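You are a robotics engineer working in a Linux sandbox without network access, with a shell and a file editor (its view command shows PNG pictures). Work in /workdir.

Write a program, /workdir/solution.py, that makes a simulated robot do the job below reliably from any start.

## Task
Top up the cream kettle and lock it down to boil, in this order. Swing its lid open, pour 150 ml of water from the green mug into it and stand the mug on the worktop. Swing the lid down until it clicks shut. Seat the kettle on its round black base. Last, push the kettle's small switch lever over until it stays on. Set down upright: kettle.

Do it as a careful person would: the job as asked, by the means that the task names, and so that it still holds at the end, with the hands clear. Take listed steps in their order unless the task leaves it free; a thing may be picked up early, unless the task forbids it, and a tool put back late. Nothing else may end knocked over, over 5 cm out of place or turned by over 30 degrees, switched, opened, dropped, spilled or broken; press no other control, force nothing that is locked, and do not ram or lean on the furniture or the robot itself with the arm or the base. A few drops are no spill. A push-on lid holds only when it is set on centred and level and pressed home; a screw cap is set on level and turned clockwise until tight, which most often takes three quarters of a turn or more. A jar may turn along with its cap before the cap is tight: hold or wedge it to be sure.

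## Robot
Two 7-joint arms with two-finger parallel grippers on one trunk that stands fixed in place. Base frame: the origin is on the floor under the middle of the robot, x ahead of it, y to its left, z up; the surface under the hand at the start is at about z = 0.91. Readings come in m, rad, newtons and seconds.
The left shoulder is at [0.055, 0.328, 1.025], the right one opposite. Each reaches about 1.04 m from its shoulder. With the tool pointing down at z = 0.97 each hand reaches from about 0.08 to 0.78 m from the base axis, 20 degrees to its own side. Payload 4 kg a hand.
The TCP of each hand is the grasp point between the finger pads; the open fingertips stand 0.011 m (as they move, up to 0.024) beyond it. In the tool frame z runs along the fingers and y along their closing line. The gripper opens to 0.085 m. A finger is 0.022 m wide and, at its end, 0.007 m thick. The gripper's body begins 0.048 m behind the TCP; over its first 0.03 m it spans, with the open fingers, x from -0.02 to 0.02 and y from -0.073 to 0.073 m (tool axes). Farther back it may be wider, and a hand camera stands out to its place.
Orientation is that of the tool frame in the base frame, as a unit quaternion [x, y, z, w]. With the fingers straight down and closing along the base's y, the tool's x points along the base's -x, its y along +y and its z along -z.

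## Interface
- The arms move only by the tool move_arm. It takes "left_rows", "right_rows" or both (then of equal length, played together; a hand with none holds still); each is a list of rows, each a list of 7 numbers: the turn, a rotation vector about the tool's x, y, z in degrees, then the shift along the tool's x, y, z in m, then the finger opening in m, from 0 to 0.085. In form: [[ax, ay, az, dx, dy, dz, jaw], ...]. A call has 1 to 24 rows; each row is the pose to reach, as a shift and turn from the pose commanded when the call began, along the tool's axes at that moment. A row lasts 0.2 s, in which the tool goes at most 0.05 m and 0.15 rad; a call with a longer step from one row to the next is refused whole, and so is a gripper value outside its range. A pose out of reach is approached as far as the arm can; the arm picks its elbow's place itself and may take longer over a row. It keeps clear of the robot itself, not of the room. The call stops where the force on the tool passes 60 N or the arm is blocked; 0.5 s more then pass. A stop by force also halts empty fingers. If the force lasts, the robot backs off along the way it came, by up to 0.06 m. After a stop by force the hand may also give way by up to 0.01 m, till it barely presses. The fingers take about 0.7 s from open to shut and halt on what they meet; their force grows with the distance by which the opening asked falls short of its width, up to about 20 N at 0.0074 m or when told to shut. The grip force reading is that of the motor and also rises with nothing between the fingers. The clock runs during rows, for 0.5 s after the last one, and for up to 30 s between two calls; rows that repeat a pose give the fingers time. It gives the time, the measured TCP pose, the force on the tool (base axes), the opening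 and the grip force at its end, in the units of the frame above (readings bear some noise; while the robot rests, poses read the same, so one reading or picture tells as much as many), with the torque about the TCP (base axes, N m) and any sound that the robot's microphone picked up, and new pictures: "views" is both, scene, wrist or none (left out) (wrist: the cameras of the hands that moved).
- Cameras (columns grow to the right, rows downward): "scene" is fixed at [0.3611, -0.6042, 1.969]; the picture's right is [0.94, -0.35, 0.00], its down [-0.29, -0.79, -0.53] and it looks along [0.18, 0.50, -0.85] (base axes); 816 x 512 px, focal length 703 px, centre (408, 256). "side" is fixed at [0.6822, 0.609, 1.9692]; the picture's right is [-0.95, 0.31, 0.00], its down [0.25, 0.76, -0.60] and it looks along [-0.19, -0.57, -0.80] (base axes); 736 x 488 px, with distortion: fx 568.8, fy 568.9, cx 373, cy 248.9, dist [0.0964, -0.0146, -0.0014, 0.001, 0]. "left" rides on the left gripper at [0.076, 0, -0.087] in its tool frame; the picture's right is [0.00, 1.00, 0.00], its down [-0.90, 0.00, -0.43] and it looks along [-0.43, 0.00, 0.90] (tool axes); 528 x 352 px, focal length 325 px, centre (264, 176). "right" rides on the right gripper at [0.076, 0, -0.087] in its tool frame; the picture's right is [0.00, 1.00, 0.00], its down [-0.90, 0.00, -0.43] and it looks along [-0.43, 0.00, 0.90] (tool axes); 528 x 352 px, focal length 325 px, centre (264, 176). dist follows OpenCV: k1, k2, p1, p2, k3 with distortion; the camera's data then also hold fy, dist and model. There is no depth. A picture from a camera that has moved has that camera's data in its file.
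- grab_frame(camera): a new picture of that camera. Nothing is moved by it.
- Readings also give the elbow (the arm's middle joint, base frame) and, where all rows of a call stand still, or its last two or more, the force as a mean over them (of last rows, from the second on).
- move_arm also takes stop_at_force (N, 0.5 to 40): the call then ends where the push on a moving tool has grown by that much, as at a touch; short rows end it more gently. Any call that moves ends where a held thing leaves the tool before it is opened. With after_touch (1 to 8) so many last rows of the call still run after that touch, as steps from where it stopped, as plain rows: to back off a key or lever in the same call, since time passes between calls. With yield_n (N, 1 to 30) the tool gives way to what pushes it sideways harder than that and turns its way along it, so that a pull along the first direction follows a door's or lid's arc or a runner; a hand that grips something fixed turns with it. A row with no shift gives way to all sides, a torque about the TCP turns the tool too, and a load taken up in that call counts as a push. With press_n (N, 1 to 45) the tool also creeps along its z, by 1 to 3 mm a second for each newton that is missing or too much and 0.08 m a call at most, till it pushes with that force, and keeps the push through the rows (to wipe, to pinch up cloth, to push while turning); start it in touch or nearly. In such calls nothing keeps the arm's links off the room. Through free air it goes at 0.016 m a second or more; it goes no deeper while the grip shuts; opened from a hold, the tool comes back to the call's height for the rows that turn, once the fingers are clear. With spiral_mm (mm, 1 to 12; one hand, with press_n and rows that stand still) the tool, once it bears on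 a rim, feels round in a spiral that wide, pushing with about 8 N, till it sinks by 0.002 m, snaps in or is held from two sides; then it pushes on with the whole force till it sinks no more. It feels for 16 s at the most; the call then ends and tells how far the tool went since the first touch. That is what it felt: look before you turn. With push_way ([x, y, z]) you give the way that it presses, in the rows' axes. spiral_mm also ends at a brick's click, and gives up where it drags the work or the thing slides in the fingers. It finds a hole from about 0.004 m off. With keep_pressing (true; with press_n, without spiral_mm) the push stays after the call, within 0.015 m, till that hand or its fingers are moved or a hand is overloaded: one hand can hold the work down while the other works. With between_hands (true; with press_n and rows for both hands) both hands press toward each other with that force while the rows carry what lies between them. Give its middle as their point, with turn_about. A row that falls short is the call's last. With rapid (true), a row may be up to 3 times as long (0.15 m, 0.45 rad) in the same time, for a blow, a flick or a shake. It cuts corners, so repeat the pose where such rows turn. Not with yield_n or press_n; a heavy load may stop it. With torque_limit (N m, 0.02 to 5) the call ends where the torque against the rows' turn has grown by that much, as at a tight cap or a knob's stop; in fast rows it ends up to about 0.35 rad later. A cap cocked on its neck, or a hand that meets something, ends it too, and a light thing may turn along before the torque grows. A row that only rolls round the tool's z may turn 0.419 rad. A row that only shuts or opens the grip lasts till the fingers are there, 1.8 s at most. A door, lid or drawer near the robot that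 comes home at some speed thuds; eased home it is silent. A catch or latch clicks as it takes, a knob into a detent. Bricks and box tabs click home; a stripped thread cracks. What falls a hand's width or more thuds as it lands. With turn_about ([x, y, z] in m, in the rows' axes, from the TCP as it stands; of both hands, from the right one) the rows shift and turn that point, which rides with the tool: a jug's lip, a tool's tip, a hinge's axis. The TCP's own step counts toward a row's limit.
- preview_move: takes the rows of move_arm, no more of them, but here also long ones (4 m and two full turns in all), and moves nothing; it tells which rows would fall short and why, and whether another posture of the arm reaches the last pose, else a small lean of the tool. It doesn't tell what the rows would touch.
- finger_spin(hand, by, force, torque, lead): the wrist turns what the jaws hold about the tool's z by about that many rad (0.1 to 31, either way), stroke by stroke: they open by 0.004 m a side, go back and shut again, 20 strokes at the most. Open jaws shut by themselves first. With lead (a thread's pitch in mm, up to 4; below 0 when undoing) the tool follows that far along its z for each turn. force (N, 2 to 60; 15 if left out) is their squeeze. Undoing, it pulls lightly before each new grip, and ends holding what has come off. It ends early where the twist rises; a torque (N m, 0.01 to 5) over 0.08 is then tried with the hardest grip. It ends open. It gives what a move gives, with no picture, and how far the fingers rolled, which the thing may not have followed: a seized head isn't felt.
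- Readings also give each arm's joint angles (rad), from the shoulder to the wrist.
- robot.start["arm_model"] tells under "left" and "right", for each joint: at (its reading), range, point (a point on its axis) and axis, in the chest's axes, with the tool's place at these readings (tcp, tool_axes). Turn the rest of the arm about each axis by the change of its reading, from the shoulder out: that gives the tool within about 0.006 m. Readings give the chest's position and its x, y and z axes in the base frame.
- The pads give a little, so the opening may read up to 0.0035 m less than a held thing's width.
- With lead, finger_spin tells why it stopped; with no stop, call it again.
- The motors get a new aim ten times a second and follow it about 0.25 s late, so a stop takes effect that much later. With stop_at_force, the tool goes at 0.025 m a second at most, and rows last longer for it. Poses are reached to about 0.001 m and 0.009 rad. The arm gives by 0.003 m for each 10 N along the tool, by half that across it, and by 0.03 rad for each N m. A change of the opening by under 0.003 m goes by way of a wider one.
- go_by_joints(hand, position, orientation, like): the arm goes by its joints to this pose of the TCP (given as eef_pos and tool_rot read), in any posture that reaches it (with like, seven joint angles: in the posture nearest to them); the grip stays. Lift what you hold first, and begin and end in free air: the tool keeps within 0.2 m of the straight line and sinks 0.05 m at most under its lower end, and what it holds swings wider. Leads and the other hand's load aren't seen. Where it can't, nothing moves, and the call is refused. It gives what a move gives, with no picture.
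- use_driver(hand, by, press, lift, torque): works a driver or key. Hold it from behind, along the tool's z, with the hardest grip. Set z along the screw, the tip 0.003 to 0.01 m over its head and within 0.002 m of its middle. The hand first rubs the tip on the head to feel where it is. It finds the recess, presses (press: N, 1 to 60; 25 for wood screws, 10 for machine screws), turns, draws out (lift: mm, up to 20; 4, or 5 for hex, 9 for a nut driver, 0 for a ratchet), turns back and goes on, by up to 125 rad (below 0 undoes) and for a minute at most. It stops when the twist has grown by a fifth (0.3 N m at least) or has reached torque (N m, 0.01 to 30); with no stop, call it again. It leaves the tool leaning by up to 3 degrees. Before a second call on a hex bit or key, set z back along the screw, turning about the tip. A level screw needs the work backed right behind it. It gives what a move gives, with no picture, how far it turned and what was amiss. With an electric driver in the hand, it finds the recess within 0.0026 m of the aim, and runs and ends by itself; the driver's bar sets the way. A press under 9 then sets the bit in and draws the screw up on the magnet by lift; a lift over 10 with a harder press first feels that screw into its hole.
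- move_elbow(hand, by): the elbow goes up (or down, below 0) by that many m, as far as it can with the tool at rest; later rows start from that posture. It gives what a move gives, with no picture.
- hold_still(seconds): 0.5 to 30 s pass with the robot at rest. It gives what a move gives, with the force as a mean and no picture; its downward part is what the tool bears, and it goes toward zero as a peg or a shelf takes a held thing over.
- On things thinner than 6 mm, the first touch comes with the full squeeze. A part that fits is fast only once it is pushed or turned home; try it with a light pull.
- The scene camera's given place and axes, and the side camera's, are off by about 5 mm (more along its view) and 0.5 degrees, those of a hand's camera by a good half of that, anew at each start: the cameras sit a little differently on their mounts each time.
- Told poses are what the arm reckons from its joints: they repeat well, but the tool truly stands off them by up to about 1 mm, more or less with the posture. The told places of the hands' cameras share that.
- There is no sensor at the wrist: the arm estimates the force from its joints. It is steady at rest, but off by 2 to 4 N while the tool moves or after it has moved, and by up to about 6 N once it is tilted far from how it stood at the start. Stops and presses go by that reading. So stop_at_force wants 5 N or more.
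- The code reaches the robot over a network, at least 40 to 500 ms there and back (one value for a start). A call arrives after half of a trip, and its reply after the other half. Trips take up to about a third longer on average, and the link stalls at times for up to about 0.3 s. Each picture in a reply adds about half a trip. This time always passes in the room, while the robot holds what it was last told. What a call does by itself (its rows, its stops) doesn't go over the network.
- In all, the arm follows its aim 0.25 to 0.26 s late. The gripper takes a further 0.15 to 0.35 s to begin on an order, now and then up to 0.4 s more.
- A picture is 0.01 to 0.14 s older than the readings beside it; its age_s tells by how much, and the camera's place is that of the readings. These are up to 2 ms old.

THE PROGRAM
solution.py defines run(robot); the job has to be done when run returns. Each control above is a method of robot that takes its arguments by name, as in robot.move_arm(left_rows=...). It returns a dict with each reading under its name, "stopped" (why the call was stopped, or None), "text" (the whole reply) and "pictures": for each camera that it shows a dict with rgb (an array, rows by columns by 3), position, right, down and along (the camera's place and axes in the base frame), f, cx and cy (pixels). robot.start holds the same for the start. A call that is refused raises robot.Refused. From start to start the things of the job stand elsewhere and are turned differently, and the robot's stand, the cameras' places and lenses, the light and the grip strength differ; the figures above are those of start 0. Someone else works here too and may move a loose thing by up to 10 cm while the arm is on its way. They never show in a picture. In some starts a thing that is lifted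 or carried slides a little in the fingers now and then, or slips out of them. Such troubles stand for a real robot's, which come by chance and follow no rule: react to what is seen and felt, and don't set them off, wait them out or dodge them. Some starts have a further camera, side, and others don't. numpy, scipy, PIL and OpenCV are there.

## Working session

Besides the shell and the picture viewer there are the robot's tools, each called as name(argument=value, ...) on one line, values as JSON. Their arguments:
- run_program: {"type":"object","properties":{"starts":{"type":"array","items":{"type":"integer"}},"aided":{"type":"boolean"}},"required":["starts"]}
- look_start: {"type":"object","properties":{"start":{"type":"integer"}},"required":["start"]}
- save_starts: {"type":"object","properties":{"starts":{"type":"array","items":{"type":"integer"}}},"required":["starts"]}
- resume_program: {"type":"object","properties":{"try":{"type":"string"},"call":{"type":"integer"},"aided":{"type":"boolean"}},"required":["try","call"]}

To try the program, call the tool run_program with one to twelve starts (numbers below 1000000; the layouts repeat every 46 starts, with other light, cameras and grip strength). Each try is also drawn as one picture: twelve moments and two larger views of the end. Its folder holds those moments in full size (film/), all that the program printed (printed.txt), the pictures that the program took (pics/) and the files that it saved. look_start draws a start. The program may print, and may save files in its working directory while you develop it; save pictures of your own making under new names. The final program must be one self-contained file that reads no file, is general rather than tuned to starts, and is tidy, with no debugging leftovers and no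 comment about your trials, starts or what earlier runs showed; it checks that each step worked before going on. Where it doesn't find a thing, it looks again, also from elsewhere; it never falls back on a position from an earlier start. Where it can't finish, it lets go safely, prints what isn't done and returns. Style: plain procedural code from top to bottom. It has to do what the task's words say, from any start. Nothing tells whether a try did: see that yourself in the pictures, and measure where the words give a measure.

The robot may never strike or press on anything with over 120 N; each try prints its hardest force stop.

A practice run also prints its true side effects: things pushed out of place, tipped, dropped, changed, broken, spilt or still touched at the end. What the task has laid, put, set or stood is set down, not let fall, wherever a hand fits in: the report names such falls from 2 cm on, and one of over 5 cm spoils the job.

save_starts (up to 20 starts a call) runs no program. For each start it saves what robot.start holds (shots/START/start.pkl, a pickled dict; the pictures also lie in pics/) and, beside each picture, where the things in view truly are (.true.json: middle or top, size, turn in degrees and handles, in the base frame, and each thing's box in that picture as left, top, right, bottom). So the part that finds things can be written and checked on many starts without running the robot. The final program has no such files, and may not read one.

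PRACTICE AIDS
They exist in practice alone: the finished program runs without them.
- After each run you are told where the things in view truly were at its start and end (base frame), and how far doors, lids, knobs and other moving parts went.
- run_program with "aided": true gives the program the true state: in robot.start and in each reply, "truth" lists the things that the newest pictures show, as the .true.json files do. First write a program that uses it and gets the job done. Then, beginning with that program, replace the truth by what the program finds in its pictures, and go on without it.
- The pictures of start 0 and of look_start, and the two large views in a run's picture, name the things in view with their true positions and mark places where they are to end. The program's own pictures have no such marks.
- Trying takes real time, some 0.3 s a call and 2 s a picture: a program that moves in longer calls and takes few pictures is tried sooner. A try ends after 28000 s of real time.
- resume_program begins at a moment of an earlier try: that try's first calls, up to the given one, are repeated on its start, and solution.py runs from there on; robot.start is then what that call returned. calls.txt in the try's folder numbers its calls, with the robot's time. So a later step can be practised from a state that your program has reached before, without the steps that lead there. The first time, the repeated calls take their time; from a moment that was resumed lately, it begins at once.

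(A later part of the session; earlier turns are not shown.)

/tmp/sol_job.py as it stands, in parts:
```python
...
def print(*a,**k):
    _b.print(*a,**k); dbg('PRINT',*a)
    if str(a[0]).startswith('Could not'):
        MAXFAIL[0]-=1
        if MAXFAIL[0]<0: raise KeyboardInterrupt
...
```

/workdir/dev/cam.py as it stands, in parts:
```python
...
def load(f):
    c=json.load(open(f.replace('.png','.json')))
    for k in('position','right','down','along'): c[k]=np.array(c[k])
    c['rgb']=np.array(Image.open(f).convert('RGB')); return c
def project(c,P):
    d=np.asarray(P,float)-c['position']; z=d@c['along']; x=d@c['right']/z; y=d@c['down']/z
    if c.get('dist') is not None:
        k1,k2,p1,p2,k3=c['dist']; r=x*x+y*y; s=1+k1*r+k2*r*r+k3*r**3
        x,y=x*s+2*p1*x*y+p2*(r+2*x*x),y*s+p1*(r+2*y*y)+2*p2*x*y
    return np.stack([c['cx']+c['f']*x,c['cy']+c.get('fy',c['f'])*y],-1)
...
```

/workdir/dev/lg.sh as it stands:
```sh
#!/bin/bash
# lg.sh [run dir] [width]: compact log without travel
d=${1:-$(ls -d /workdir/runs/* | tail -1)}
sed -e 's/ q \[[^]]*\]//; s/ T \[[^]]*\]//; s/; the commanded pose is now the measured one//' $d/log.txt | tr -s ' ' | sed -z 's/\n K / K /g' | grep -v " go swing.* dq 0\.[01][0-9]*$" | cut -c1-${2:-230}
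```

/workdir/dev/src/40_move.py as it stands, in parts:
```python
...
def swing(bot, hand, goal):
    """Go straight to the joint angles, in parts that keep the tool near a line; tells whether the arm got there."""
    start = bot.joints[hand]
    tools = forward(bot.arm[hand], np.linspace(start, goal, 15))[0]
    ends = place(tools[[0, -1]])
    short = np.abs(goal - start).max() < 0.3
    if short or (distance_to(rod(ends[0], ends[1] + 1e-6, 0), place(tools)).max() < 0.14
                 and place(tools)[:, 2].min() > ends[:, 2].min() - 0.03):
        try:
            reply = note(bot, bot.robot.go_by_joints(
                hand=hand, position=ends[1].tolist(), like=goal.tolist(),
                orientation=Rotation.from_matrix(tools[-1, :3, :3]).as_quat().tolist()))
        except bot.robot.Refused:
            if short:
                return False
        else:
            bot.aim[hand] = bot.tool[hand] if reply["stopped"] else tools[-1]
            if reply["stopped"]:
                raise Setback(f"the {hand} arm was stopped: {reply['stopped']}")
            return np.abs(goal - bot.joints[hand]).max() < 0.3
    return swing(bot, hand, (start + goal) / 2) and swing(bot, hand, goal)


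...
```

run_program(starts=[2,32,33,3,6,12,18,10,24,7,8,27], aided=true)

```text
start 2: the program ran to its end; ended at 25 s after 13 calls; force stops 0; side effects: none; picture: runs/019_start2/film.png
truly, at the start (base frame, m): kettle lid middle [0.77, -0.38, 1.109], turned to -0.0 degrees (shut 0.0, open 82.0); mug middle [0.524, 0.213, 0.957], turned 46.0 degrees; kettle middle [0.786, -0.356, 1.008], turned 58.0 degrees; left kitchen unit worktop top [0.638, -0.097, 0.91], turned -90.0 degrees; kettle base top [0.772, 0.141, 0.927], turned -132.0 degrees; kettle switch middle [0.88, -0.387, 0.932], turned to -0.0 degrees (shut 0.0, open 14.0); microwave power dial middle [0.46, 0.427, 1.044], turned to 180.0 degrees (shut 0.0, open 180.0); microwave timer dial middle [0.46, 0.427, 0.947], turned to 0.0 degrees (shut 0.0, open 300.0); microwave door middle [0.488, 0.656, 0.991], turned to 0.0 degrees (shut 0.0, open 100.0)
truly, at the end (base frame, m): kettle lid middle [0.77, -0.38, 1.109], turned to -0.0 degrees (shut 0.0, open 82.0); mug middle [0.524, 0.213, 0.957], turned 46.0 degrees; kettle middle [0.786, -0.356, 1.008], turned 58.0 degrees; left kitchen unit worktop top [0.638, -0.097, 0.91], turned -90.0 degrees; kettle base top [0.772, 0.141, 0.927], turned -132.0 degrees; kettle switch middle [0.88, -0.387, 0.932], turned to -0.0 degrees (shut 0.0, open 14.0); kettle base cord middle [0.812, 0.087, 0.979]; kettle base middle [0.772, 0.141, 0.921], turned 48.0 degrees; kettle base plug middle [0.938, -0.02, 1.08], turned -90.0 degrees; pepper mill middle [0.848, -0.11, 1.0], turned 90.0 degrees; microwave power dial middle [0.46, 0.427, 1.044], turned to 180.0 degrees (shut 0.0, open 180.0); microwave timer dial middle [0.46,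 0.427, 0.947], turned to 0.0 degrees (shut 0.0, open 300.0); microwave plug middle [0.922, 0.45, 1.22], turned -90.0 degrees
truly, parts that move: kettle lid turns from 0 (shut) to 82 (open) degrees: -0 at the start, -0 to -0 on the way, -0 at the end; kettle switch turns from 0 (shut) to 14 (open) degrees: -0 at the start, -0 to -0 on the way, -0 at the end; microwave power dial turns from 0 (shut) to 180 (open) degrees: 180 at the start, 180 to 180 on the way, 180 at the end; microwave timer dial turns from 0 (shut) to 300 (open) degrees: 0 at the start, 0 to 0 on the way, 0 at the end; microwave door turns from 0 (shut) to 100 (open) degrees: 0 at the start, 0 to 0 on the way, 0 at the end

start 32: the program ran to its end; ended at 34 s after 13 calls; force stops 0; side effects: none; picture: runs/019_start32/film.png
truly, at the start (base frame, m): kettle lid middle [0.452, -0.277, 1.109], turned to -0.0 degrees (shut 0.0, open 82.0); mug middle [0.564, 0.108, 0.957], turned 106.0 degrees; kettle middle [0.434, -0.256, 1.008], turned 132.0 degrees; left kitchen unit worktop top [0.638, -0.047, 0.91], turned -90.0 degrees; kettle base top [0.78, 0.102, 0.927], turned -100.0 degrees; kettle switch middle [0.489, -0.173, 0.932], turned to -0.0 degrees (shut 0.0, open 14.0); microwave power dial middle [0.46, 0.477, 1.044], turned to 180.0 degrees (shut 0.0, open 180.0); microwave timer dial middle [0.46, 0.477, 0.947], turned to 0.0 degrees (shut 0.0, open 300.0); microwave door middle [0.488, 0.706, 0.991], turned to 0.0 degrees (shut 0.0, open 100.0)
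truly, at the end (base frame, m): kettle lid middle [0.452, -0.277, 1.109], turned to -0.0 degrees (shut 0.0, open 82.0); mug middle [0.564, 0.108, 0.957], turned 106.0 degrees; kettle middle [0.434, -0.256, 1.008], turned 132.0 degrees; left kitchen unit worktop top [0.638, -0.047, 0.91], turned -90.0 degrees; kettle base top [0.78, 0.102, 0.927], turned -100.0 degrees; kettle switch middle [0.489, -0.173, 0.932], turned to -0.0 degrees (shut 0.0, open 14.0); kettle base cord middle [0.814, 0.104, 0.965]; kettle base middle [0.78, 0.102, 0.921], turned 80.0 degrees; pepper mill middle [0.848, -0.06, 1.0], turned 90.0 degrees; kettle base plug middle [0.938, 0.03, 1.08], turned -90.0 degrees; microwave power dial middle [0.46, 0.477, 1.044], turned to 180.0 degrees (shut 0.0, open 180.0)
truly, parts that move: kettle lid turns from 0 (shut) to 82 (open) degrees: -0 at the start, -0 to -0 on the way, -0 at the end; kettle switch turns from 0 (shut) to 14 (open) degrees: -0 at the start, -0 to -0 on the way, -0 at the end; microwave power dial turns from 0 (shut) to 180 (open) degrees: 180 at the start, 180 to 180 on the way, 180 at the end; microwave timer dial turns from 0 (shut) to 300 (open) degrees: 0 at the start, 0 to 0 on the way, 0 at the end; microwave door turns from 0 (shut) to 100 (open) degrees: 0 at the start, 0 to 0 on the way, 0 at the end

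start 33: the program ran to its end; ended at 39 s after 13 calls; force stops 0; side effects: none; picture: runs/019_start33/film.png
truly, at the start (base frame, m): kettle lid middle [0.486, -0.177, 1.109], turned to -0.0 degrees (shut 0.0, open 82.0); mug middle [0.574, 0.303, 0.957], turned 132.0 degrees; kettle middle [0.512, -0.188, 1.008], turned -22.0 degrees; left kitchen unit worktop top [0.638, 0.003, 0.91], turned -90.0 degrees; kettle base top [0.799, 0.271, 0.927], turned -162.0 degrees; kettle switch middle [0.498, -0.286, 0.932], turned to -0.0 degrees (shut 0.0, open 14.0); microwave power dial middle [0.46, 0.527, 1.044], turned to 180.0 degrees (shut 0.0, open 180.0); microwave timer dial middle [0.46, 0.527, 0.947], turned to 0.0 degrees (shut 0.0, open 300.0)
truly, at the end (base frame, m): kettle lid middle [0.486, -0.177, 1.109], turned to -0.0 degrees (shut 0.0, open 82.0); mug middle [0.574, 0.303, 0.957], turned 132.0 degrees; kettle middle [0.512, -0.188, 1.008], turned -22.0 degrees; left kitchen unit worktop top [0.638, 0.003, 0.91], turned -90.0 degrees; kettle base top [0.799, 0.271, 0.927], turned -162.0 degrees; kettle switch middle [0.498, -0.286, 0.932], turned to -0.0 degrees (shut 0.0, open 14.0); kettle base cord middle [0.846, 0.213, 0.978]; kettle base middle [0.799, 0.271, 0.921], turned 18.0 degrees; kettle base plug middle [0.938, 0.08, 1.08], turned -90.0 degrees; pepper mill middle [0.848, -0.01, 1.0], turned 90.0 degrees; microwave plug middle [0.922, 0.55, 1.22], turned -90.0 degrees; microwave power dial middle [0.46, 0.527, 1.044], turned to 180.0 degrees (shut 0.0, open 180.0); microwave timer dial middle [0.46, 0.527, 0.947], turned to 0.0 degrees (shut 0.0, open 300.0)
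truly, parts that move: kettle lid turns from 0 (shut) to 82 (open) degrees: -0 at the start, -0 to -0 on the way, -0 at the end; kettle switch turns from 0 (shut) to 14 (open) degrees: -0 at the start, -0 to -0 on the way, -0 at the end; microwave power dial turns from 0 (shut) to 180 (open) degrees: 180 at the start, 180 to 180 on the way, 180 at the end; microwave timer dial turns from 0 (shut) to 300 (open) degrees: 0 at the start, 0 to 0 on the way, 0 at the end

start 3: the program ran to its end; ended at 27 s after 13 calls; force stops 0; side effects: none; picture: runs/019_start3/film.png
truly, at the start (base frame, m): kettle lid middle [0.493, -0.143, 1.109], turned to -0.0 degrees (shut 0.0, open 82.0); mug middle [0.489, 0.111, 0.957], turned 154.0 degrees; kettle middle [0.494, -0.171, 1.008], turned -86.0 degrees; left kitchen unit worktop top [0.688, -0.047, 0.91], turned -90.0 degrees; kettle base top [0.856, 0.246, 0.927], turned -178.0 degrees; kettle switch middle [0.4, -0.202, 0.932], turned to -0.0 degrees (shut 0.0, open 14.0); microwave power dial middle [0.51, 0.477, 1.044], turned to 180.0 degrees (shut 0.0, open 180.0); microwave timer dial middle [0.51, 0.477, 0.947], turned to 0.0 degrees (shut 0.0, open 300.0); microwave door middle [0.538, 0.706, 0.991], turned to 0.0 degrees (shut 0.0, open 100.0)
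truly, at the end (base frame, m): kettle lid middle [0.493, -0.143, 1.109], turned to -0.0 degrees (shut 0.0, open 82.0); mug middle [0.489, 0.111, 0.957], turned 154.0 degrees; kettle middle [0.494, -0.171, 1.008], turned -86.0 degrees; left kitchen unit worktop top [0.688, -0.047, 0.91], turned -90.0 degrees; kettle base top [0.856, 0.246, 0.927], turned -178.0 degrees; kettle switch middle [0.4, -0.202, 0.932], turned to -0.0 degrees (shut 0.0, open 14.0); kettle base cord middle [0.925, 0.181, 0.974]; kettle base middle [0.856, 0.246, 0.921], turned 2.0 degrees; kettle base plug middle [0.988, 0.03, 1.08], turned -90.0 degrees; pepper mill middle [0.898, -0.06, 1.0], turned 90.0 degrees; microwave plug middle [0.972, 0.5, 1.22], turned -90.0 degrees; microwave power dial middle [0.51, 0.477, 1.044], turned to 180.0 degrees (shut 0.0, open 180.0); microwave timer dial middle [0.51, 0.477, 0.947], turned to 0.0 degrees (shut 0.0, open 300.0); microwave cord middle [0.938, 0.554, 0.949]
truly, parts that move: kettle lid turns from 0 (shut) to 82 (open) degrees: -0 at the start, -0 to -0 on the way, -0 at the end; kettle switch turns from 0 (shut) to 14 (open) degrees: -0 at the start, -0 to -0 on the way, -0 at the end; microwave power dial turns from 0 (shut) to 180 (open) degrees: 180 at the start, 180 to 180 on the way, 180 at the end; microwave timer dial turns from 0 (shut) to 300 (open) degrees: 0 at the start, 0 to 0 on the way, 0 at the end; microwave door turns from 0 (shut) to 100 (open) degrees: 0 at the start, 0 to 0 on the way, 0 at the end

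start 6: the program ran to its end; ended at 25 s after 13 calls; force stops 0; side effects: none; picture: runs/019_start6/film.png
truly, at the start (base frame, m): kettle lid middle [0.482, -0.235, 1.109], turned to -0.0 degrees (shut 0.0, open 82.0); mug middle [0.356, 0.195, 0.957], turned -11.0 degrees; kettle middle [0.473, -0.209, 1.008], turned 111.0 degrees; left kitchen unit worktop top [0.588, 0.003, 0.91], turned -90.0 degrees; kettle base top [0.747, 0.201, 0.927], turned -165.0 degrees; kettle switch middle [0.554, -0.151, 0.932], turned to -0.0 degrees (shut 0.0, open 14.0); microwave power dial middle [0.41, 0.527, 1.044], turned to 180.0 degrees (shut 0.0, open 180.0); microwave timer dial middle [0.41, 0.527, 0.947], turned to 0.0 degrees (shut 0.0, open 300.0); microwave door middle [0.438, 0.756, 0.991], turned to 0.0 degrees (shut 0.0, open 100.0); kettle base middle [0.747, 0.201, 0.921], turned 15.0 degrees
truly, at the end (base frame, m): kettle lid middle [0.482, -0.235, 1.109], turned to -0.0 degrees (shut 0.0, open 82.0); mug middle [0.356, 0.195, 0.957], turned -11.0 degrees; kettle middle [0.473, -0.209, 1.008], turned 111.0 degrees; left kitchen unit worktop top [0.588, 0.003, 0.91], turned -90.0 degrees; kettle base top [0.747, 0.201, 0.927], turned -165.0 degrees; kettle switch middle [0.554, -0.151, 0.932], turned to -0.0 degrees (shut 0.0, open 14.0); kettle base middle [0.747, 0.201, 0.921], turned 15.0 degrees; kettle base plug middle [0.888, 0.08, 1.08], turned -90.0 degrees; kettle base cord middle [0.829, 0.195, 0.954]; pepper mill middle [0.798, -0.01, 1.0], turned 90.0 degrees; tap spout middle [0.75, -0.67, 1.182], turned to 0.0 degrees (shut 0.0, open 60.0)
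truly, parts that move: kettle lid turns from 0 (shut) to 82 (open) degrees: -0 at the start, -0 to -0 on the way, -0 at the end; kettle switch turns from 0 (shut) to 14 (open) degrees: -0 at the start, -0 to -0 on the way, -0 at the end; microwave power dial turns from 0 (shut) to 180 (open) degrees: 180 at the start, 180 to 180 on the way, 180 at the end; microwave timer dial turns from 0 (shut) to 300 (open) degrees: 0 at the start, 0 to 0 on the way, 0 at the end; microwave door turns from 0 (shut) to 100 (open) degrees: 0 at the start, 0 to 0 on the way, 0 at the end; tap spout turns from 0 (shut) to 60 (open) degrees: 0 at the start, 0 to 0 on the way, 0 at the end

start 12: the program ran to its end; ended at 26 s after 14 calls; force stops 0; side effects: none; picture: runs/019_start12/film.png
truly, at the start (base frame, m): kettle lid middle [0.529, -0.137, 1.109], turned to -0.0 degrees (shut 0.0, open 82.0); mug middle [0.562, 0.077, 0.957], turned 37.0 degrees; kettle middle [0.534, -0.165, 1.008], turned -79.0 degrees; left kitchen unit worktop top [0.688, -0.047, 0.91], turned -90.0 degrees; kettle base top [0.903, 0.153, 0.927], turned -111.0 degrees; kettle switch middle [0.444, -0.207, 0.932], turned to -0.0 degrees (shut 0.0, open 14.0); microwave power dial middle [0.51, 0.477, 1.044], turned to 180.0 degrees (shut 0.0, open 180.0); microwave timer dial middle [0.51, 0.477, 0.947], turned to 0.0 degrees (shut 0.0, open 300.0); microwave door middle [0.538, 0.706, 0.991], turned to 0.0 degrees (shut 0.0, open 100.0)
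truly, at the end (base frame, m): kettle lid middle [0.529, -0.137, 1.109], turned to -0.0 degrees (shut 0.0, open 82.0); mug middle [0.562, 0.077, 0.957], turned 37.0 degrees; kettle middle [0.534, -0.165, 1.008], turned -79.0 degrees; left kitchen unit worktop top [0.688, -0.047, 0.91], turned -90.0 degrees; kettle base top [0.903, 0.153, 0.927], turned -111.0 degrees; kettle switch middle [0.444, -0.207, 0.932], turned to -0.0 degrees (shut 0.0, open 14.0); kettle base plug middle [0.988, 0.03, 1.08], turned -90.0 degrees; kettle base cord middle [0.924, 0.147, 0.963]; pepper mill middle [0.898, -0.06, 1.0], turned 90.0 degrees; kettle base middle [0.903, 0.153, 0.921], turned 69.0 degrees; microwave plug middle [0.972, 0.5, 1.22], turned -90.0 degrees
truly, parts that move: kettle lid turns from 0 (shut) to 82 (open) degrees: -0 at the start, -0 to -0 on the way, -0 at the end; kettle switch turns from 0 (shut) to 14 (open) degrees: -0 at the start, -0 to -0 on the way, -0 at the end; microwave power dial turns from 0 (shut) to 180 (open) degrees: 180 at the start, 180 to 180 on the way, 180 at the end; microwave timer dial turns from 0 (shut) to 300 (open) degrees: 0 at the start, 0 to 0 on the way, 0 at the end; microwave door turns from 0 (shut) to 100 (open) degrees: 0 at the start, 0 to 0 on the way, 0 at the end

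start 18: the program ran to its end; ended at 28 s after 14 calls; force stops 0; side effects: none; picture: runs/019_start18/film.png
truly, at the start (base frame, m): kettle lid middle [0.804, -0.245, 1.109], turned to -0.0 degrees (shut 0.0, open 82.0); mug middle [0.539, 0.032, 0.957], turned 79.0 degrees; kettle middle [0.776, -0.24, 1.008], turned 171.0 degrees; left kitchen unit worktop top [0.588, -0.047, 0.91], turned -90.0 degrees; kettle base top [0.808, 0.084, 0.927], turned 2.0 degrees; kettle switch middle [0.768, -0.141, 0.932], turned to -0.0 degrees (shut 0.0, open 14.0); microwave power dial middle [0.41, 0.477, 1.044], turned to 180.0 degrees (shut 0.0, open 180.0); microwave timer dial middle [0.41, 0.477, 0.947], turned to 0.0 degrees (shut 0.0, open 300.0); microwave door middle [0.438, 0.706, 0.991], turned to 0.0 degrees (shut 0.0, open 100.0)
truly, at the end (base frame, m): kettle lid middle [0.804, -0.245, 1.109], turned to -0.0 degrees (shut 0.0, open 82.0); mug middle [0.539, 0.032, 0.957], turned 79.0 degrees; kettle middle [0.776, -0.24, 1.008], turned 171.0 degrees; left kitchen unit worktop top [0.588, -0.047, 0.91], turned -90.0 degrees; kettle base top [0.808, 0.084, 0.927], turned 2.0 degrees; kettle switch middle [0.768, -0.141, 0.932], turned to -0.0 degrees (shut 0.0, open 14.0); kettle base plug middle [0.888, 0.03, 1.08], turned -90.0 degrees; kettle base cord middle [0.811, 0.045, 0.953]; pepper mill middle [0.798, -0.06, 1.0], turned 90.0 degrees; kettle base middle [0.808, 0.084, 0.921], turned -178.0 degrees
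truly, parts that move: kettle lid turns from 0 (shut) to 82 (open) degrees: -0 at the start, -0 to -0 on the way, -0 at the end; kettle switch turns from 0 (shut) to 14 (open) degrees: -0 at the start, -0 to -0 on the way, -0 at the end; microwave power dial turns from 0 (shut) to 180 (open) degrees: 180 at the start, 180 to 180 on the way, 180 at the end; microwave timer dial turns from 0 (shut) to 300 (open) degrees: 0 at the start, 0 to 0 on the way, 0 at the end; microwave door turns from 0 (shut) to 100 (open) degrees: 0 at the start, 0 to 0 on the way, 0 at the end

start 10: the program ran to its end; ended at 33 s after 12 calls; force stops 0; side effects: none; picture: runs/019_start10/film.png
truly, at the start (base frame, m): kettle lid middle [0.61, -0.1, 1.109], turned to -0.0 degrees (shut 0.0, open 82.0); mug middle [0.438, 0.195, 0.957], turned 55.0 degrees; kettle middle [0.619, -0.073, 1.008], turned 74.0 degrees; left kitchen unit worktop top [0.638, 0.003, 0.91], turned -90.0 degrees; kettle base top [0.695, 0.26, 0.927], turned -43.0 degrees; kettle switch middle [0.718, -0.077, 0.932], turned to -0.0 degrees (shut 0.0, open 14.0); microwave power dial middle [0.46, 0.527, 1.044], turned to 180.0 degrees (shut 0.0, open 180.0); microwave timer dial middle [0.46, 0.527, 0.947], turned to 0.0 degrees (shut 0.0, open 300.0); kettle base middle [0.695, 0.26, 0.921], turned 137.0 degrees
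truly, at the end (base frame, m): kettle lid middle [0.61, -0.1, 1.109], turned to -0.0 degrees (shut 0.0, open 82.0); mug middle [0.438, 0.195, 0.957], turned 55.0 degrees; kettle middle [0.619, -0.073, 1.008], turned 74.0 degrees; left kitchen unit worktop top [0.638, 0.003, 0.91], turned -90.0 degrees; kettle base top [0.695, 0.26, 0.927], turned -43.0 degrees; kettle switch middle [0.718, -0.077, 0.932], turned to -0.0 degrees (shut 0.0, open 14.0); kettle base middle [0.695, 0.26, 0.921], turned 137.0 degrees; kettle base cord middle [0.775, 0.143, 0.979]; pepper mill middle [0.848, -0.01, 1.0], turned 90.0 degrees; kettle base plug middle [0.938, 0.08, 1.08], turned -90.0 degrees; microwave power dial middle [0.46, 0.527, 1.044], turned to 180.0 degrees (shut 0.0, open 180.0); microwave timer dial middle [0.46, 0.527, 0.947], turned to 0.0 degrees (shut 0.0, open 300.0)
truly, parts that move: kettle lid turns from 0 (shut) to 82 (open) degrees: -0 at the start, -0 to -0 on the way, -0 at the end; kettle switch turns from 0 (shut) to 14 (open) degrees: -0 at the start, -0 to -0 on the way, -0 at the end; microwave power dial turns from 0 (shut) to 180 (open) degrees: 180 at the start, 180 to 180 on the way, 180 at the end; microwave timer dial turns from 0 (shut) to 300 (open) degrees: 0 at the start, 0 to 0 on the way, 0 at the end

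start 24: the program ran to its end; ended at 35 s after 13 calls; force stops 0; side effects: none; picture: runs/019_start24/film.png
truly, at the start (base frame, m): kettle lid middle [0.498, -0.25, 1.109], turned to -0.0 degrees (shut 0.0, open 82.0); mug middle [0.427, 0.203, 0.957], turned -14.0 degrees; kettle middle [0.523, -0.238, 1.008], turned 27.0 degrees; left kitchen unit worktop top [0.588, -0.097, 0.91], turned -90.0 degrees; kettle base top [0.694, 0.08, 0.927], turned -160.0 degrees; kettle switch middle [0.588, -0.313, 0.932], turned to -0.0 degrees (shut 0.0, open 14.0); microwave power dial middle [0.41, 0.427, 1.044], turned to 180.0 degrees (shut 0.0, open 180.0); microwave timer dial middle [0.41, 0.427, 0.947], turned to 0.0 degrees (shut 0.0, open 300.0); microwave door middle [0.438, 0.656, 0.991], turned to 0.0 degrees (shut 0.0, open 100.0)
truly, at the end (base frame, m): kettle lid middle [0.498, -0.25, 1.109], turned to -0.0 degrees (shut 0.0, open 82.0); mug middle [0.427, 0.203, 0.957], turned -14.0 degrees; kettle middle [0.523, -0.238, 1.008], turned 27.0 degrees; left kitchen unit worktop top [0.588, -0.097, 0.91], turned -90.0 degrees; kettle base top [0.694, 0.08, 0.927], turned -160.0 degrees; kettle switch middle [0.588, -0.313, 0.932], turned to -0.0 degrees (shut 0.0, open 14.0); kettle base middle [0.694, 0.08, 0.921], turned 20.0 degrees; pepper mill middle [0.798, -0.11, 1.0], turned 90.0 degrees; kettle base cord middle [0.792, 0.085, 0.957]; kettle base plug middle [0.888, -0.02, 1.08], turned -90.0 degrees; microwave power dial middle [0.41, 0.427, 1.044], turned to 180.0 degrees (shut 0.0, open 180.0); microwave timer dial middle [0.41, 0.427, 0.947], turned to 0.0 degrees (shut 0.0, open 300.0); microwave door middle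 [0.438, 0.656, 0.991], turned to 0.0 degrees (shut 0.0, open 100.0)
truly, parts that move: kettle lid turns from 0 (shut) to 82 (open) degrees: -0 at the start, -0 to -0 on the way, -0 at the end; kettle switch turns from 0 (shut) to 14 (open) degrees: -0 at the start, -0 to -0 on the way, -0 at the end; microwave power dial turns from 0 (shut) to 180 (open) degrees: 180 at the start, 180 to 180 on the way, 180 at the end; microwave timer dial turns from 0 (shut) to 300 (open) degrees: 0 at the start, 0 to 0 on the way, 0 at the end; microwave door turns from 0 (shut) to 100 (open) degrees: 0 at the start, 0 to 0 on the way, 0 at the end

start 7: the program ran to its end; ended at 30 s after 12 calls; force stops 0; side effects: none; picture: runs/019_start7/film.png
truly, at the start (base frame, m): kettle lid middle [0.485, -0.317, 1.109], turned to -0.0 degrees (shut 0.0, open 82.0); mug middle [0.397, 0.011, 0.957], turned -37.0 degrees; kettle middle [0.475, -0.344, 1.008], turned -110.0 degrees; left kitchen unit worktop top [0.588, -0.097, 0.91], turned -90.0 degrees; kettle base top [0.702, 0.124, 0.927], turned -77.0 degrees; kettle switch middle [0.376, -0.334, 0.932], turned to -0.0 degrees (shut 0.0, open 14.0); microwave power dial middle [0.41, 0.427, 1.044], turned to 180.0 degrees (shut 0.0, open 180.0); microwave timer dial middle [0.41, 0.427, 0.947], turned to 0.0 degrees (shut 0.0, open 300.0); microwave door middle [0.438, 0.656, 0.991], turned to 0.0 degrees (shut 0.0, open 100.0); kettle base middle [0.702, 0.124, 0.921], turned 103.0 degrees
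truly, at the end (base frame, m): kettle lid middle [0.485, -0.317, 1.109], turned to -0.0 degrees (shut 0.0, open 82.0); mug middle [0.397, 0.011, 0.957], turned -37.0 degrees; kettle middle [0.475, -0.344, 1.008], turned -110.0 degrees; kettle base top [0.702, 0.124, 0.927], turned -77.0 degrees; kettle switch middle [0.376, -0.334, 0.932], turned to -0.0 degrees (shut 0.0, open 14.0); kettle base cord middle [0.737, 0.033, 0.976]; kettle base middle [0.702, 0.124, 0.921], turned 103.0 degrees; kettle base plug middle [0.888, -0.02, 1.08], turned -90.0 degrees; pepper mill middle [0.798, -0.11, 1.0], turned 90.0 degrees; microwave power dial middle [0.41, 0.427, 1.044], turned to 180.0 degrees (shut 0.0, open 180.0); microwave timer dial middle [0.41, 0.427, 0.947], turned to 0.0 degrees (shut 0.0, open 300.0); microwave plug middle [0.872, 0.45, 1.22], turned -90.0 degrees
truly, parts that move: kettle lid turns from 0 (shut) to 82 (open) degrees: -0 at the start, -0 to -0 on the way, -0 at the end; kettle switch turns from 0 (shut) to 14 (open) degrees: -0 at the start, -0 to -0 on the way, -0 at the end; microwave power dial turns from 0 (shut) to 180 (open) degrees: 180 at the start, 180 to 180 on the way, 180 at the end; microwave timer dial turns from 0 (shut) to 300 (open) degrees: 0 at the start, 0 to 0 on the way, 0 at the end; microwave door turns from 0 (shut) to 100 (open) degrees: 0 at the start, 0 to 0 on the way, 0 at the end

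start 8: the program ran to its end; ended at 27 s after 13 calls; force stops 0; side effects: none; picture: runs/019_start8/film.png
truly, at the start (base frame, m): kettle lid middle [0.506, -0.327, 1.109], turned to -0.0 degrees (shut 0.0, open 82.0); mug middle [0.377, 0.051, 0.957], turned -153.0 degrees; kettle middle [0.507, -0.299, 1.008], turned 91.0 degrees; left kitchen unit worktop top [0.538, -0.047, 0.91], turned -90.0 degrees; kettle base top [0.739, 0.225, 0.927], turned 158.0 degrees; kettle switch middle [0.603, -0.273, 0.932], turned to -0.0 degrees (shut 0.0, open 14.0); microwave power dial middle [0.36, 0.477, 1.044], turned to 180.0 degrees (shut 0.0, open 180.0); microwave timer dial middle [0.36, 0.477, 0.947], turned to 0.0 degrees (shut 0.0, open 300.0); microwave door middle [0.388, 0.706, 0.991], turned to 0.0 degrees (shut 0.0, open 100.0); kettle base middle [0.739, 0.225, 0.921], turned -22.0 degrees
truly, at the end (base frame, m): kettle lid middle [0.506, -0.327, 1.109], turned to -0.0 degrees (shut 0.0, open 82.0); mug middle [0.377, 0.051, 0.957], turned -153.0 degrees; kettle middle [0.507, -0.299, 1.008], turned 91.0 degrees; left kitchen unit worktop top [0.538, -0.047, 0.91], turned -90.0 degrees; kettle base top [0.739, 0.225, 0.927], turned 158.0 degrees; kettle switch middle [0.603, -0.273, 0.932], turned to -0.0 degrees (shut 0.0, open 14.0); kettle base middle [0.739, 0.225, 0.921], turned -22.0 degrees; kettle base cord middle [0.826, 0.165, 0.958]; kettle base plug middle [0.838, 0.03, 1.08], turned -90.0 degrees; pepper mill middle [0.748, -0.06, 1.0], turned 90.0 degrees; microwave plug middle [0.822, 0.5, 1.22], turned -90.0 degrees; microwave cord middle [0.788, 0.554, 0.949]; microwave power dial middle [0.36,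 0.477, 1.044], turned to 180.0 degrees (shut 0.0, open 180.0); tap spout middle [0.7, -0.72, 1.182], turned to 0.0 degrees (shut 0.0, open 60.0)
truly, parts that move: kettle lid turns from 0 (shut) to 82 (open) degrees: -0 at the start, -0 to -0 on the way, -0 at the end; kettle switch turns from 0 (shut) to 14 (open) degrees: -0 at the start, -0 to -0 on the way, -0 at the end; microwave power dial turns from 0 (shut) to 180 (open) degrees: 180 at the start, 180 to 180 on the way, 180 at the end; microwave timer dial turns from 0 (shut) to 300 (open) degrees: 0 at the start, 0 to 0 on the way, 0 at the end; microwave door turns from 0 (shut) to 100 (open) degrees: 0 at the start, 0 to 0 on the way, 0 at the end; tap spout turns from 0 (shut) to 60 (open) degrees: 0 at the start, 0 to 0 on the way, 0 at the end

start 27: the program ran to its end; ended at 26 s after 13 calls; force stops 0; side effects: none; picture: runs/019_start27/film.png
truly, at the start (base frame, m): kettle lid middle [0.562, -0.296, 1.109], turned to -0.0 degrees (shut 0.0, open 82.0); mug middle [0.511, 0.006, 0.957], turned 40.0 degrees; kettle middle [0.575, -0.321, 1.008], turned -62.0 degrees; left kitchen unit worktop top [0.588, -0.047, 0.91], turned -90.0 degrees; kettle base top [0.729, 0.155, 0.927], turned -53.0 degrees; kettle switch middle [0.501, -0.388, 0.932], turned to -0.0 degrees (shut 0.0, open 14.0); microwave power dial middle [0.41, 0.477, 1.044], turned to 180.0 degrees (shut 0.0, open 180.0); microwave timer dial middle [0.41, 0.477, 0.947], turned to 0.0 degrees (shut 0.0, open 300.0); microwave door middle [0.438, 0.706, 0.991], turned to 0.0 degrees (shut 0.0, open 100.0)
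truly, at the end (base frame, m): kettle lid middle [0.562, -0.296, 1.109], turned to -0.0 degrees (shut 0.0, open 82.0); mug middle [0.511, 0.006, 0.957], turned 40.0 degrees; kettle middle [0.575, -0.321, 1.008], turned -62.0 degrees; left kitchen unit worktop top [0.588, -0.047, 0.91], turned -90.0 degrees; kettle base top [0.729, 0.155, 0.927], turned -53.0 degrees; kettle switch middle [0.501, -0.388, 0.932], turned to -0.0 degrees (shut 0.0, open 14.0); kettle base middle [0.729, 0.155, 0.921], turned 127.0 degrees; kettle base cord middle [0.755, 0.058, 0.957]; kettle base plug middle [0.888, 0.03, 1.08], turned -90.0 degrees; pepper mill middle [0.798, -0.06, 1.0], turned 90.0 degrees; microwave power dial middle [0.41, 0.477, 1.044], turned to 180.0 degrees (shut 0.0, open 180.0); microwave timer dial middle [0.41, 0.477, 0.947], turned to 0.0 degrees (shut 0.0, open 300.0); microwave plug middle [0.872, 0.5, 1.22], turned -90.0 degrees
truly, parts that move: kettle lid turns from 0 (shut) to 82 (open) degrees: -0 at the start, -0 to -0 on the way, -0 at the end; kettle switch turns from 0 (shut) to 14 (open) degrees: -0 at the start, -0 to -0 on the way, -0 at the end; microwave power dial turns from 0 (shut) to 180 (open) degrees: 180 at the start, 180 to 180 on the way, 180 at the end; microwave timer dial turns from 0 (shut) to 300 (open) degrees: 0 at the start, 0 to 0 on the way, 0 at the end; microwave door turns from 0 (shut) to 100 (open) degrees: 0 at the start, 0 to 0 on the way, 0 at the end
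```

```bash
cd /workdir; cat /tmp/j0.txt | paste - - | tail -15| cut -c1-150; ls runs | tail -12; ls runs/019*; dev/lg.sh runs/019_start2
```

```text
16 Done, with 150 ml poured.	   sim 207 cpu 48
17 Done, with 150 ml poured.	   sim 206 cpu 25
18 Done, with 150 ml poured.	   sim 237 cpu 65
19 Done, with 150 ml poured.	   sim 227 cpu 46
20 Done, with 150 ml poured.	   sim 205 cpu 35
21 Done, with 150 ml poured.	   sim 182 cpu 19
22 Done, with 150 ml poured.	   sim 205 cpu 30
23 Done, with 150 ml poured.	   sim 236 cpu 28
24 Done, with 150 ml poured.	   sim 209 cpu 23
25 Done, with 150 ml poured.	   sim 226 cpu 32
26 Done, with 150 ml poured.	   sim 240 cpu 52
27 Done, with 150 ml poured.	   sim 200 cpu 33
28 Done, with 150 ml poured.	   sim 219 cpu 31
29 Done, with 150 ml poured.	   sim 218 cpu 25
30 Done, with 150 ml poured.	   sim 211 cpu 32
019_start10
019_start12
019_start18
019_start2
019_start24
019_start27
019_start3
019_start32
019_start33
019_start6
019_start7
019_start8
runs/019_start10:
calls.txt
film
film.png
g004_scene.pkl
g005_right.pkl
g006_left.pkl
g007_side.pkl
g010_left.pkl
g012_left.pkl
log.txt
pics
printed.txt
solution.py

runs/019_start12:
calls.txt
film
film.png
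g005_scene.pkl
g006_right.pkl
g007_left.pkl
g008_side.pkl
g012_left.pkl
g014_left.pkl
log.txt
pics
printed.txt
solution.py

runs/019_start18:
calls.txt
film
film.png
g005_scene.pkl
g006_right.pkl
g007_left.pkl
g008_side.pkl
g012_left.pkl
g014_left.pkl
log.txt
pics
printed.txt
solution.py

runs/019_start2:
calls.txt
film
film.png
g005_scene.pkl
g006_right.pkl
g007_left.pkl
g008_side.pkl
g011_left.pkl
g013_left.pkl
log.txt
pics
printed.txt
solution.py

runs/019_start24:
calls.txt
film
film.png
g005_scene.pkl
g006_right.pkl
g007_left.pkl
g008_side.pkl
g011_right.pkl
g013_right.pkl
log.txt
pics
printed.txt
solution.py

runs/019_start27:
calls.txt
film
film.png
g005_scene.pkl
g006_right.pkl
g007_left.pkl
g008_side.pkl
g011_left.pkl
g013_left.pkl
log.txt
pics
printed.txt
solution.py

runs/019_start3:
calls.txt
film
film.png
g005_scene.pkl
g006_right.pkl
g007_left.pkl
g008_side.pkl
g011_left.pkl
g013_left.pkl
log.txt
pics
printed.txt
solution.py

runs/019_start32:
calls.txt
film
film.png
g005_scene.pkl
g006_right.pkl
g007_left.pkl
g008_side.pkl
g011_left.pkl
g013_left.pkl
log.txt
pics
printed.txt
solution.py

runs/019_start33:
calls.txt
film
film.png
g005_scene.pkl
g006_right.pkl
g007_left.pkl
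g008_side.pkl
g011_left.pkl
g013_left.pkl
log.txt
pics
printed.txt
solution.py

runs/019_start6:
calls.txt
film
film.png
g005_scene.pkl
g006_right.pkl
g007_left.pkl
g008_side.pkl
g011_left.pkl
g013_left.pkl
log.txt
pics
printed.txt
solution.py

runs/019_start7:
calls.txt
film
film.png
g004_scene.pkl
g005_right.pkl
g006_left.pkl
g007_side.pkl
g010_left.pkl
g012_left.pkl
log.txt
pics
printed.txt
solution.py

runs/019_start8:
calls.txt
film
film.png
g005_scene.pkl
g006_right.pkl
g007_left.pkl
g008_side.pkl
g011_left.pkl
g013_left.pkl
log.txt
pics
printed.txt
solution.py
 #4 18.2 (24) go swing<rest r [0.4074, -0.4408, 1.3412] F [2.3, -2.2, 3.3] w 0.0853 0.0 dq 0.04 K [ 0.769 -0.3829 0.91 ] ypr [57.6 0. 0. ] lid -0.0 sw -0.0 M [0.524, 0.213, 0.957] 46.0 0
 #9 19.7 (30) mo set_jaw<begin l [0.4071, 0.4405, 1.3416] F [-3.57, -0.67, -3.3] w 0.0853 0.0
 #10 23.5 (34) go swing<begin l [0.6994, 0.1832, 1.1034] F [-1.1, 0.2, -0.7] w 0.0853 0.1 dq 0.07 K [ 0.769 -0.3829 0.91 ] ypr [57.6 0. 0. ] lid -0.0 sw -0.0 M [0.524, 0.213, 0.957] 46.0 0
 #12 25.2 (38) mo l [0.6741, 0.1291, 1.0962] F [-1.1, 1.0, -0.3] w 0.0853 0.1
```

```bash
cd /workdir; cat > dev/gl.py <<'P'
import pickle,glob,numpy as np,cv2
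def grabs(run):
    out=[]
    for f in sorted(glob.glob(f'/workdir/runs/{run}/g*.pkl')):
        g=pickle.load(open(f,'rb')); g['file']=f
        for k in('position','right','down','along'): g['pic'][k]=np.array(g['pic'][k])
        out.append(g)
    return out
def gam(im,g=0.55): return (255*(im/255.)**g).astype(np.uint8)
def sheet(tiles,cols,out='/workdir/view/a.png',labels=None):
    h=max(t.shape[0] for t in tiles); w=max(t.shape[1] for t in tiles)
    M=np.zeros((h*((len(tiles)+cols-1)//cols),w*cols,3),np.uint8)
    for k,t in enumerate(tiles):
        t=np.ascontiguousarray(t if t.ndim==3 else np.dstack([t]*3))
        if labels: cv2.putText(t,str(labels[k]),(2,14),0,0.5,(255,0,0),1)
        M[h*(k//cols):h*(k//cols)+t.shape[0],w*(k%cols):w*(k%cols)+t.shape[1]]=t
    cv2.imwrite(out,M[...,::-1])
P
python3 - <<'P'
import sys; sys.path.insert(0,'/workdir/dev')
from gl import *
ss=[2,32,33,3,6,12,18,10,24,7,8,27]
T=[gam(grabs(f'019_start{s}')[-2]['pic']['rgb'])[:,70:460] for s in ss]
print([t.shape for t in T])
sheet(T,4,labels=ss)
g=grabs('019_start2')[-2]
for k,v in g['truth'].items():
    if 'cord' in k or 'plug' in k: print(v)
P
```

```text
[(352, 390, 3), (352, 390, 3), (352, 390, 3), (352, 390, 3), (352, 390, 3), (352, 390, 3), (352, 390, 3), (352, 390, 3), (352, 390, 3), (352, 390, 3), (352, 390, 3), (352, 390, 3)]
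{'name': 'kettle base cord', 'centre': [0.812, 0.087, 0.979], 'corners': [[0.703, 0.202, 0.916], [0.927, -0.02, 1.05], [0.928, -0.017, 1.044], [0.709, 0.206, 0.916]], 'top_z': 1.05}
{'name': 'kettle base plug', 'centre': [0.938, -0.02, 1.08], 'size': [0.036, 0.04, 0.043], 'yaw': -90.0, 'tilt': 90, 'foot_top_z': [1.06, 1.1]}
{'name': 'microwave plug', 'centre': [0.922, 0.45, 1.22], 'size': [0.036, 0.04, 0.043], 'yaw': -90.0, 'tilt': 90, 'foot_top_z': [1.2, 1.24]}
{'name': 'microwave cord', 'centre': [0.888, 0.504, 0.949], 'corners': [[0.833, 0.7, 0.9], [0.909, 0.431, 0.917], [0.912, 0.432, 0.982], [0.833, 0.7, 0.9]], 'top_z': 1.19}
```

View /workdir/view/a.png

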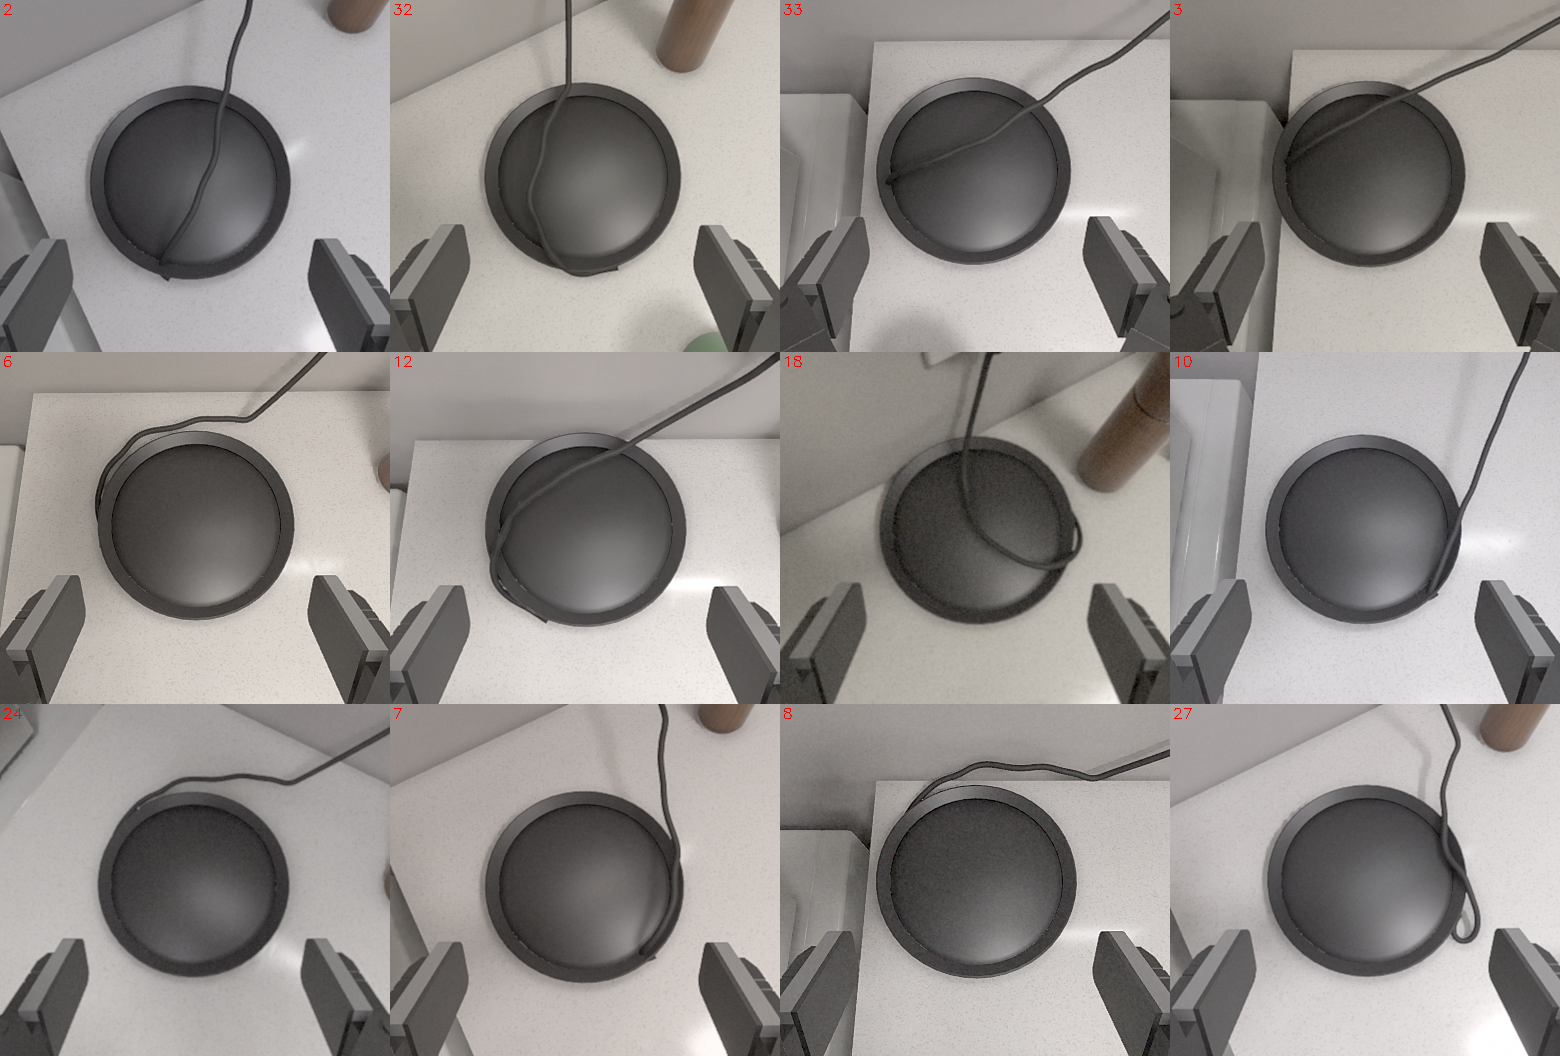

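```bash
cd /workdir; cat > dev/t_st.py <<'P'
import sys; sys.path.insert(0,'/workdir/dev')
from gl import *; import cam
T=[];L=[]
for s in [2,32,33,3,12,18,10,7,27]:
    G=grabs(f'019_start{s}'); B=np.array(G[-1]['truth']['kettle base top']['top'])
    for z in (0.026,0.05):
        xs=np.linspace(0.14,-0.14,224); P=np.stack([*np.meshgrid(xs,xs,indexing='ij'),np.full((224,224),z-0.017)],-1)+B
        ims=[]
        for g in G[-2:]:
            uv=cam.project(g['pic'],P).astype(np.float32)-0.5
            im=np.log(cv2.remap(g['pic']['rgb'].mean(-1).astype(np.float32),uv[...,0],uv[...,1],cv2.INTER_CUBIC).clip(0)+10)
            im=cv2.GaussianBlur(im,(0,0),0.8)
            bh=cv2.morphologyEx(im,cv2.MORPH_BLACKHAT,cv2.getStructuringElement(cv2.MORPH_ELLIPSE,(9,9)))
            ims.append((255-bh*900).clip(0,255).astype(np.uint8))
        T.append(np.dstack([ims[0],ims[1],ims[1]])); L.append(f'{s} {z}')
sheet(T,6,labels=L)
P
python3 dev/t_st.py
```

```text
(no output)
```

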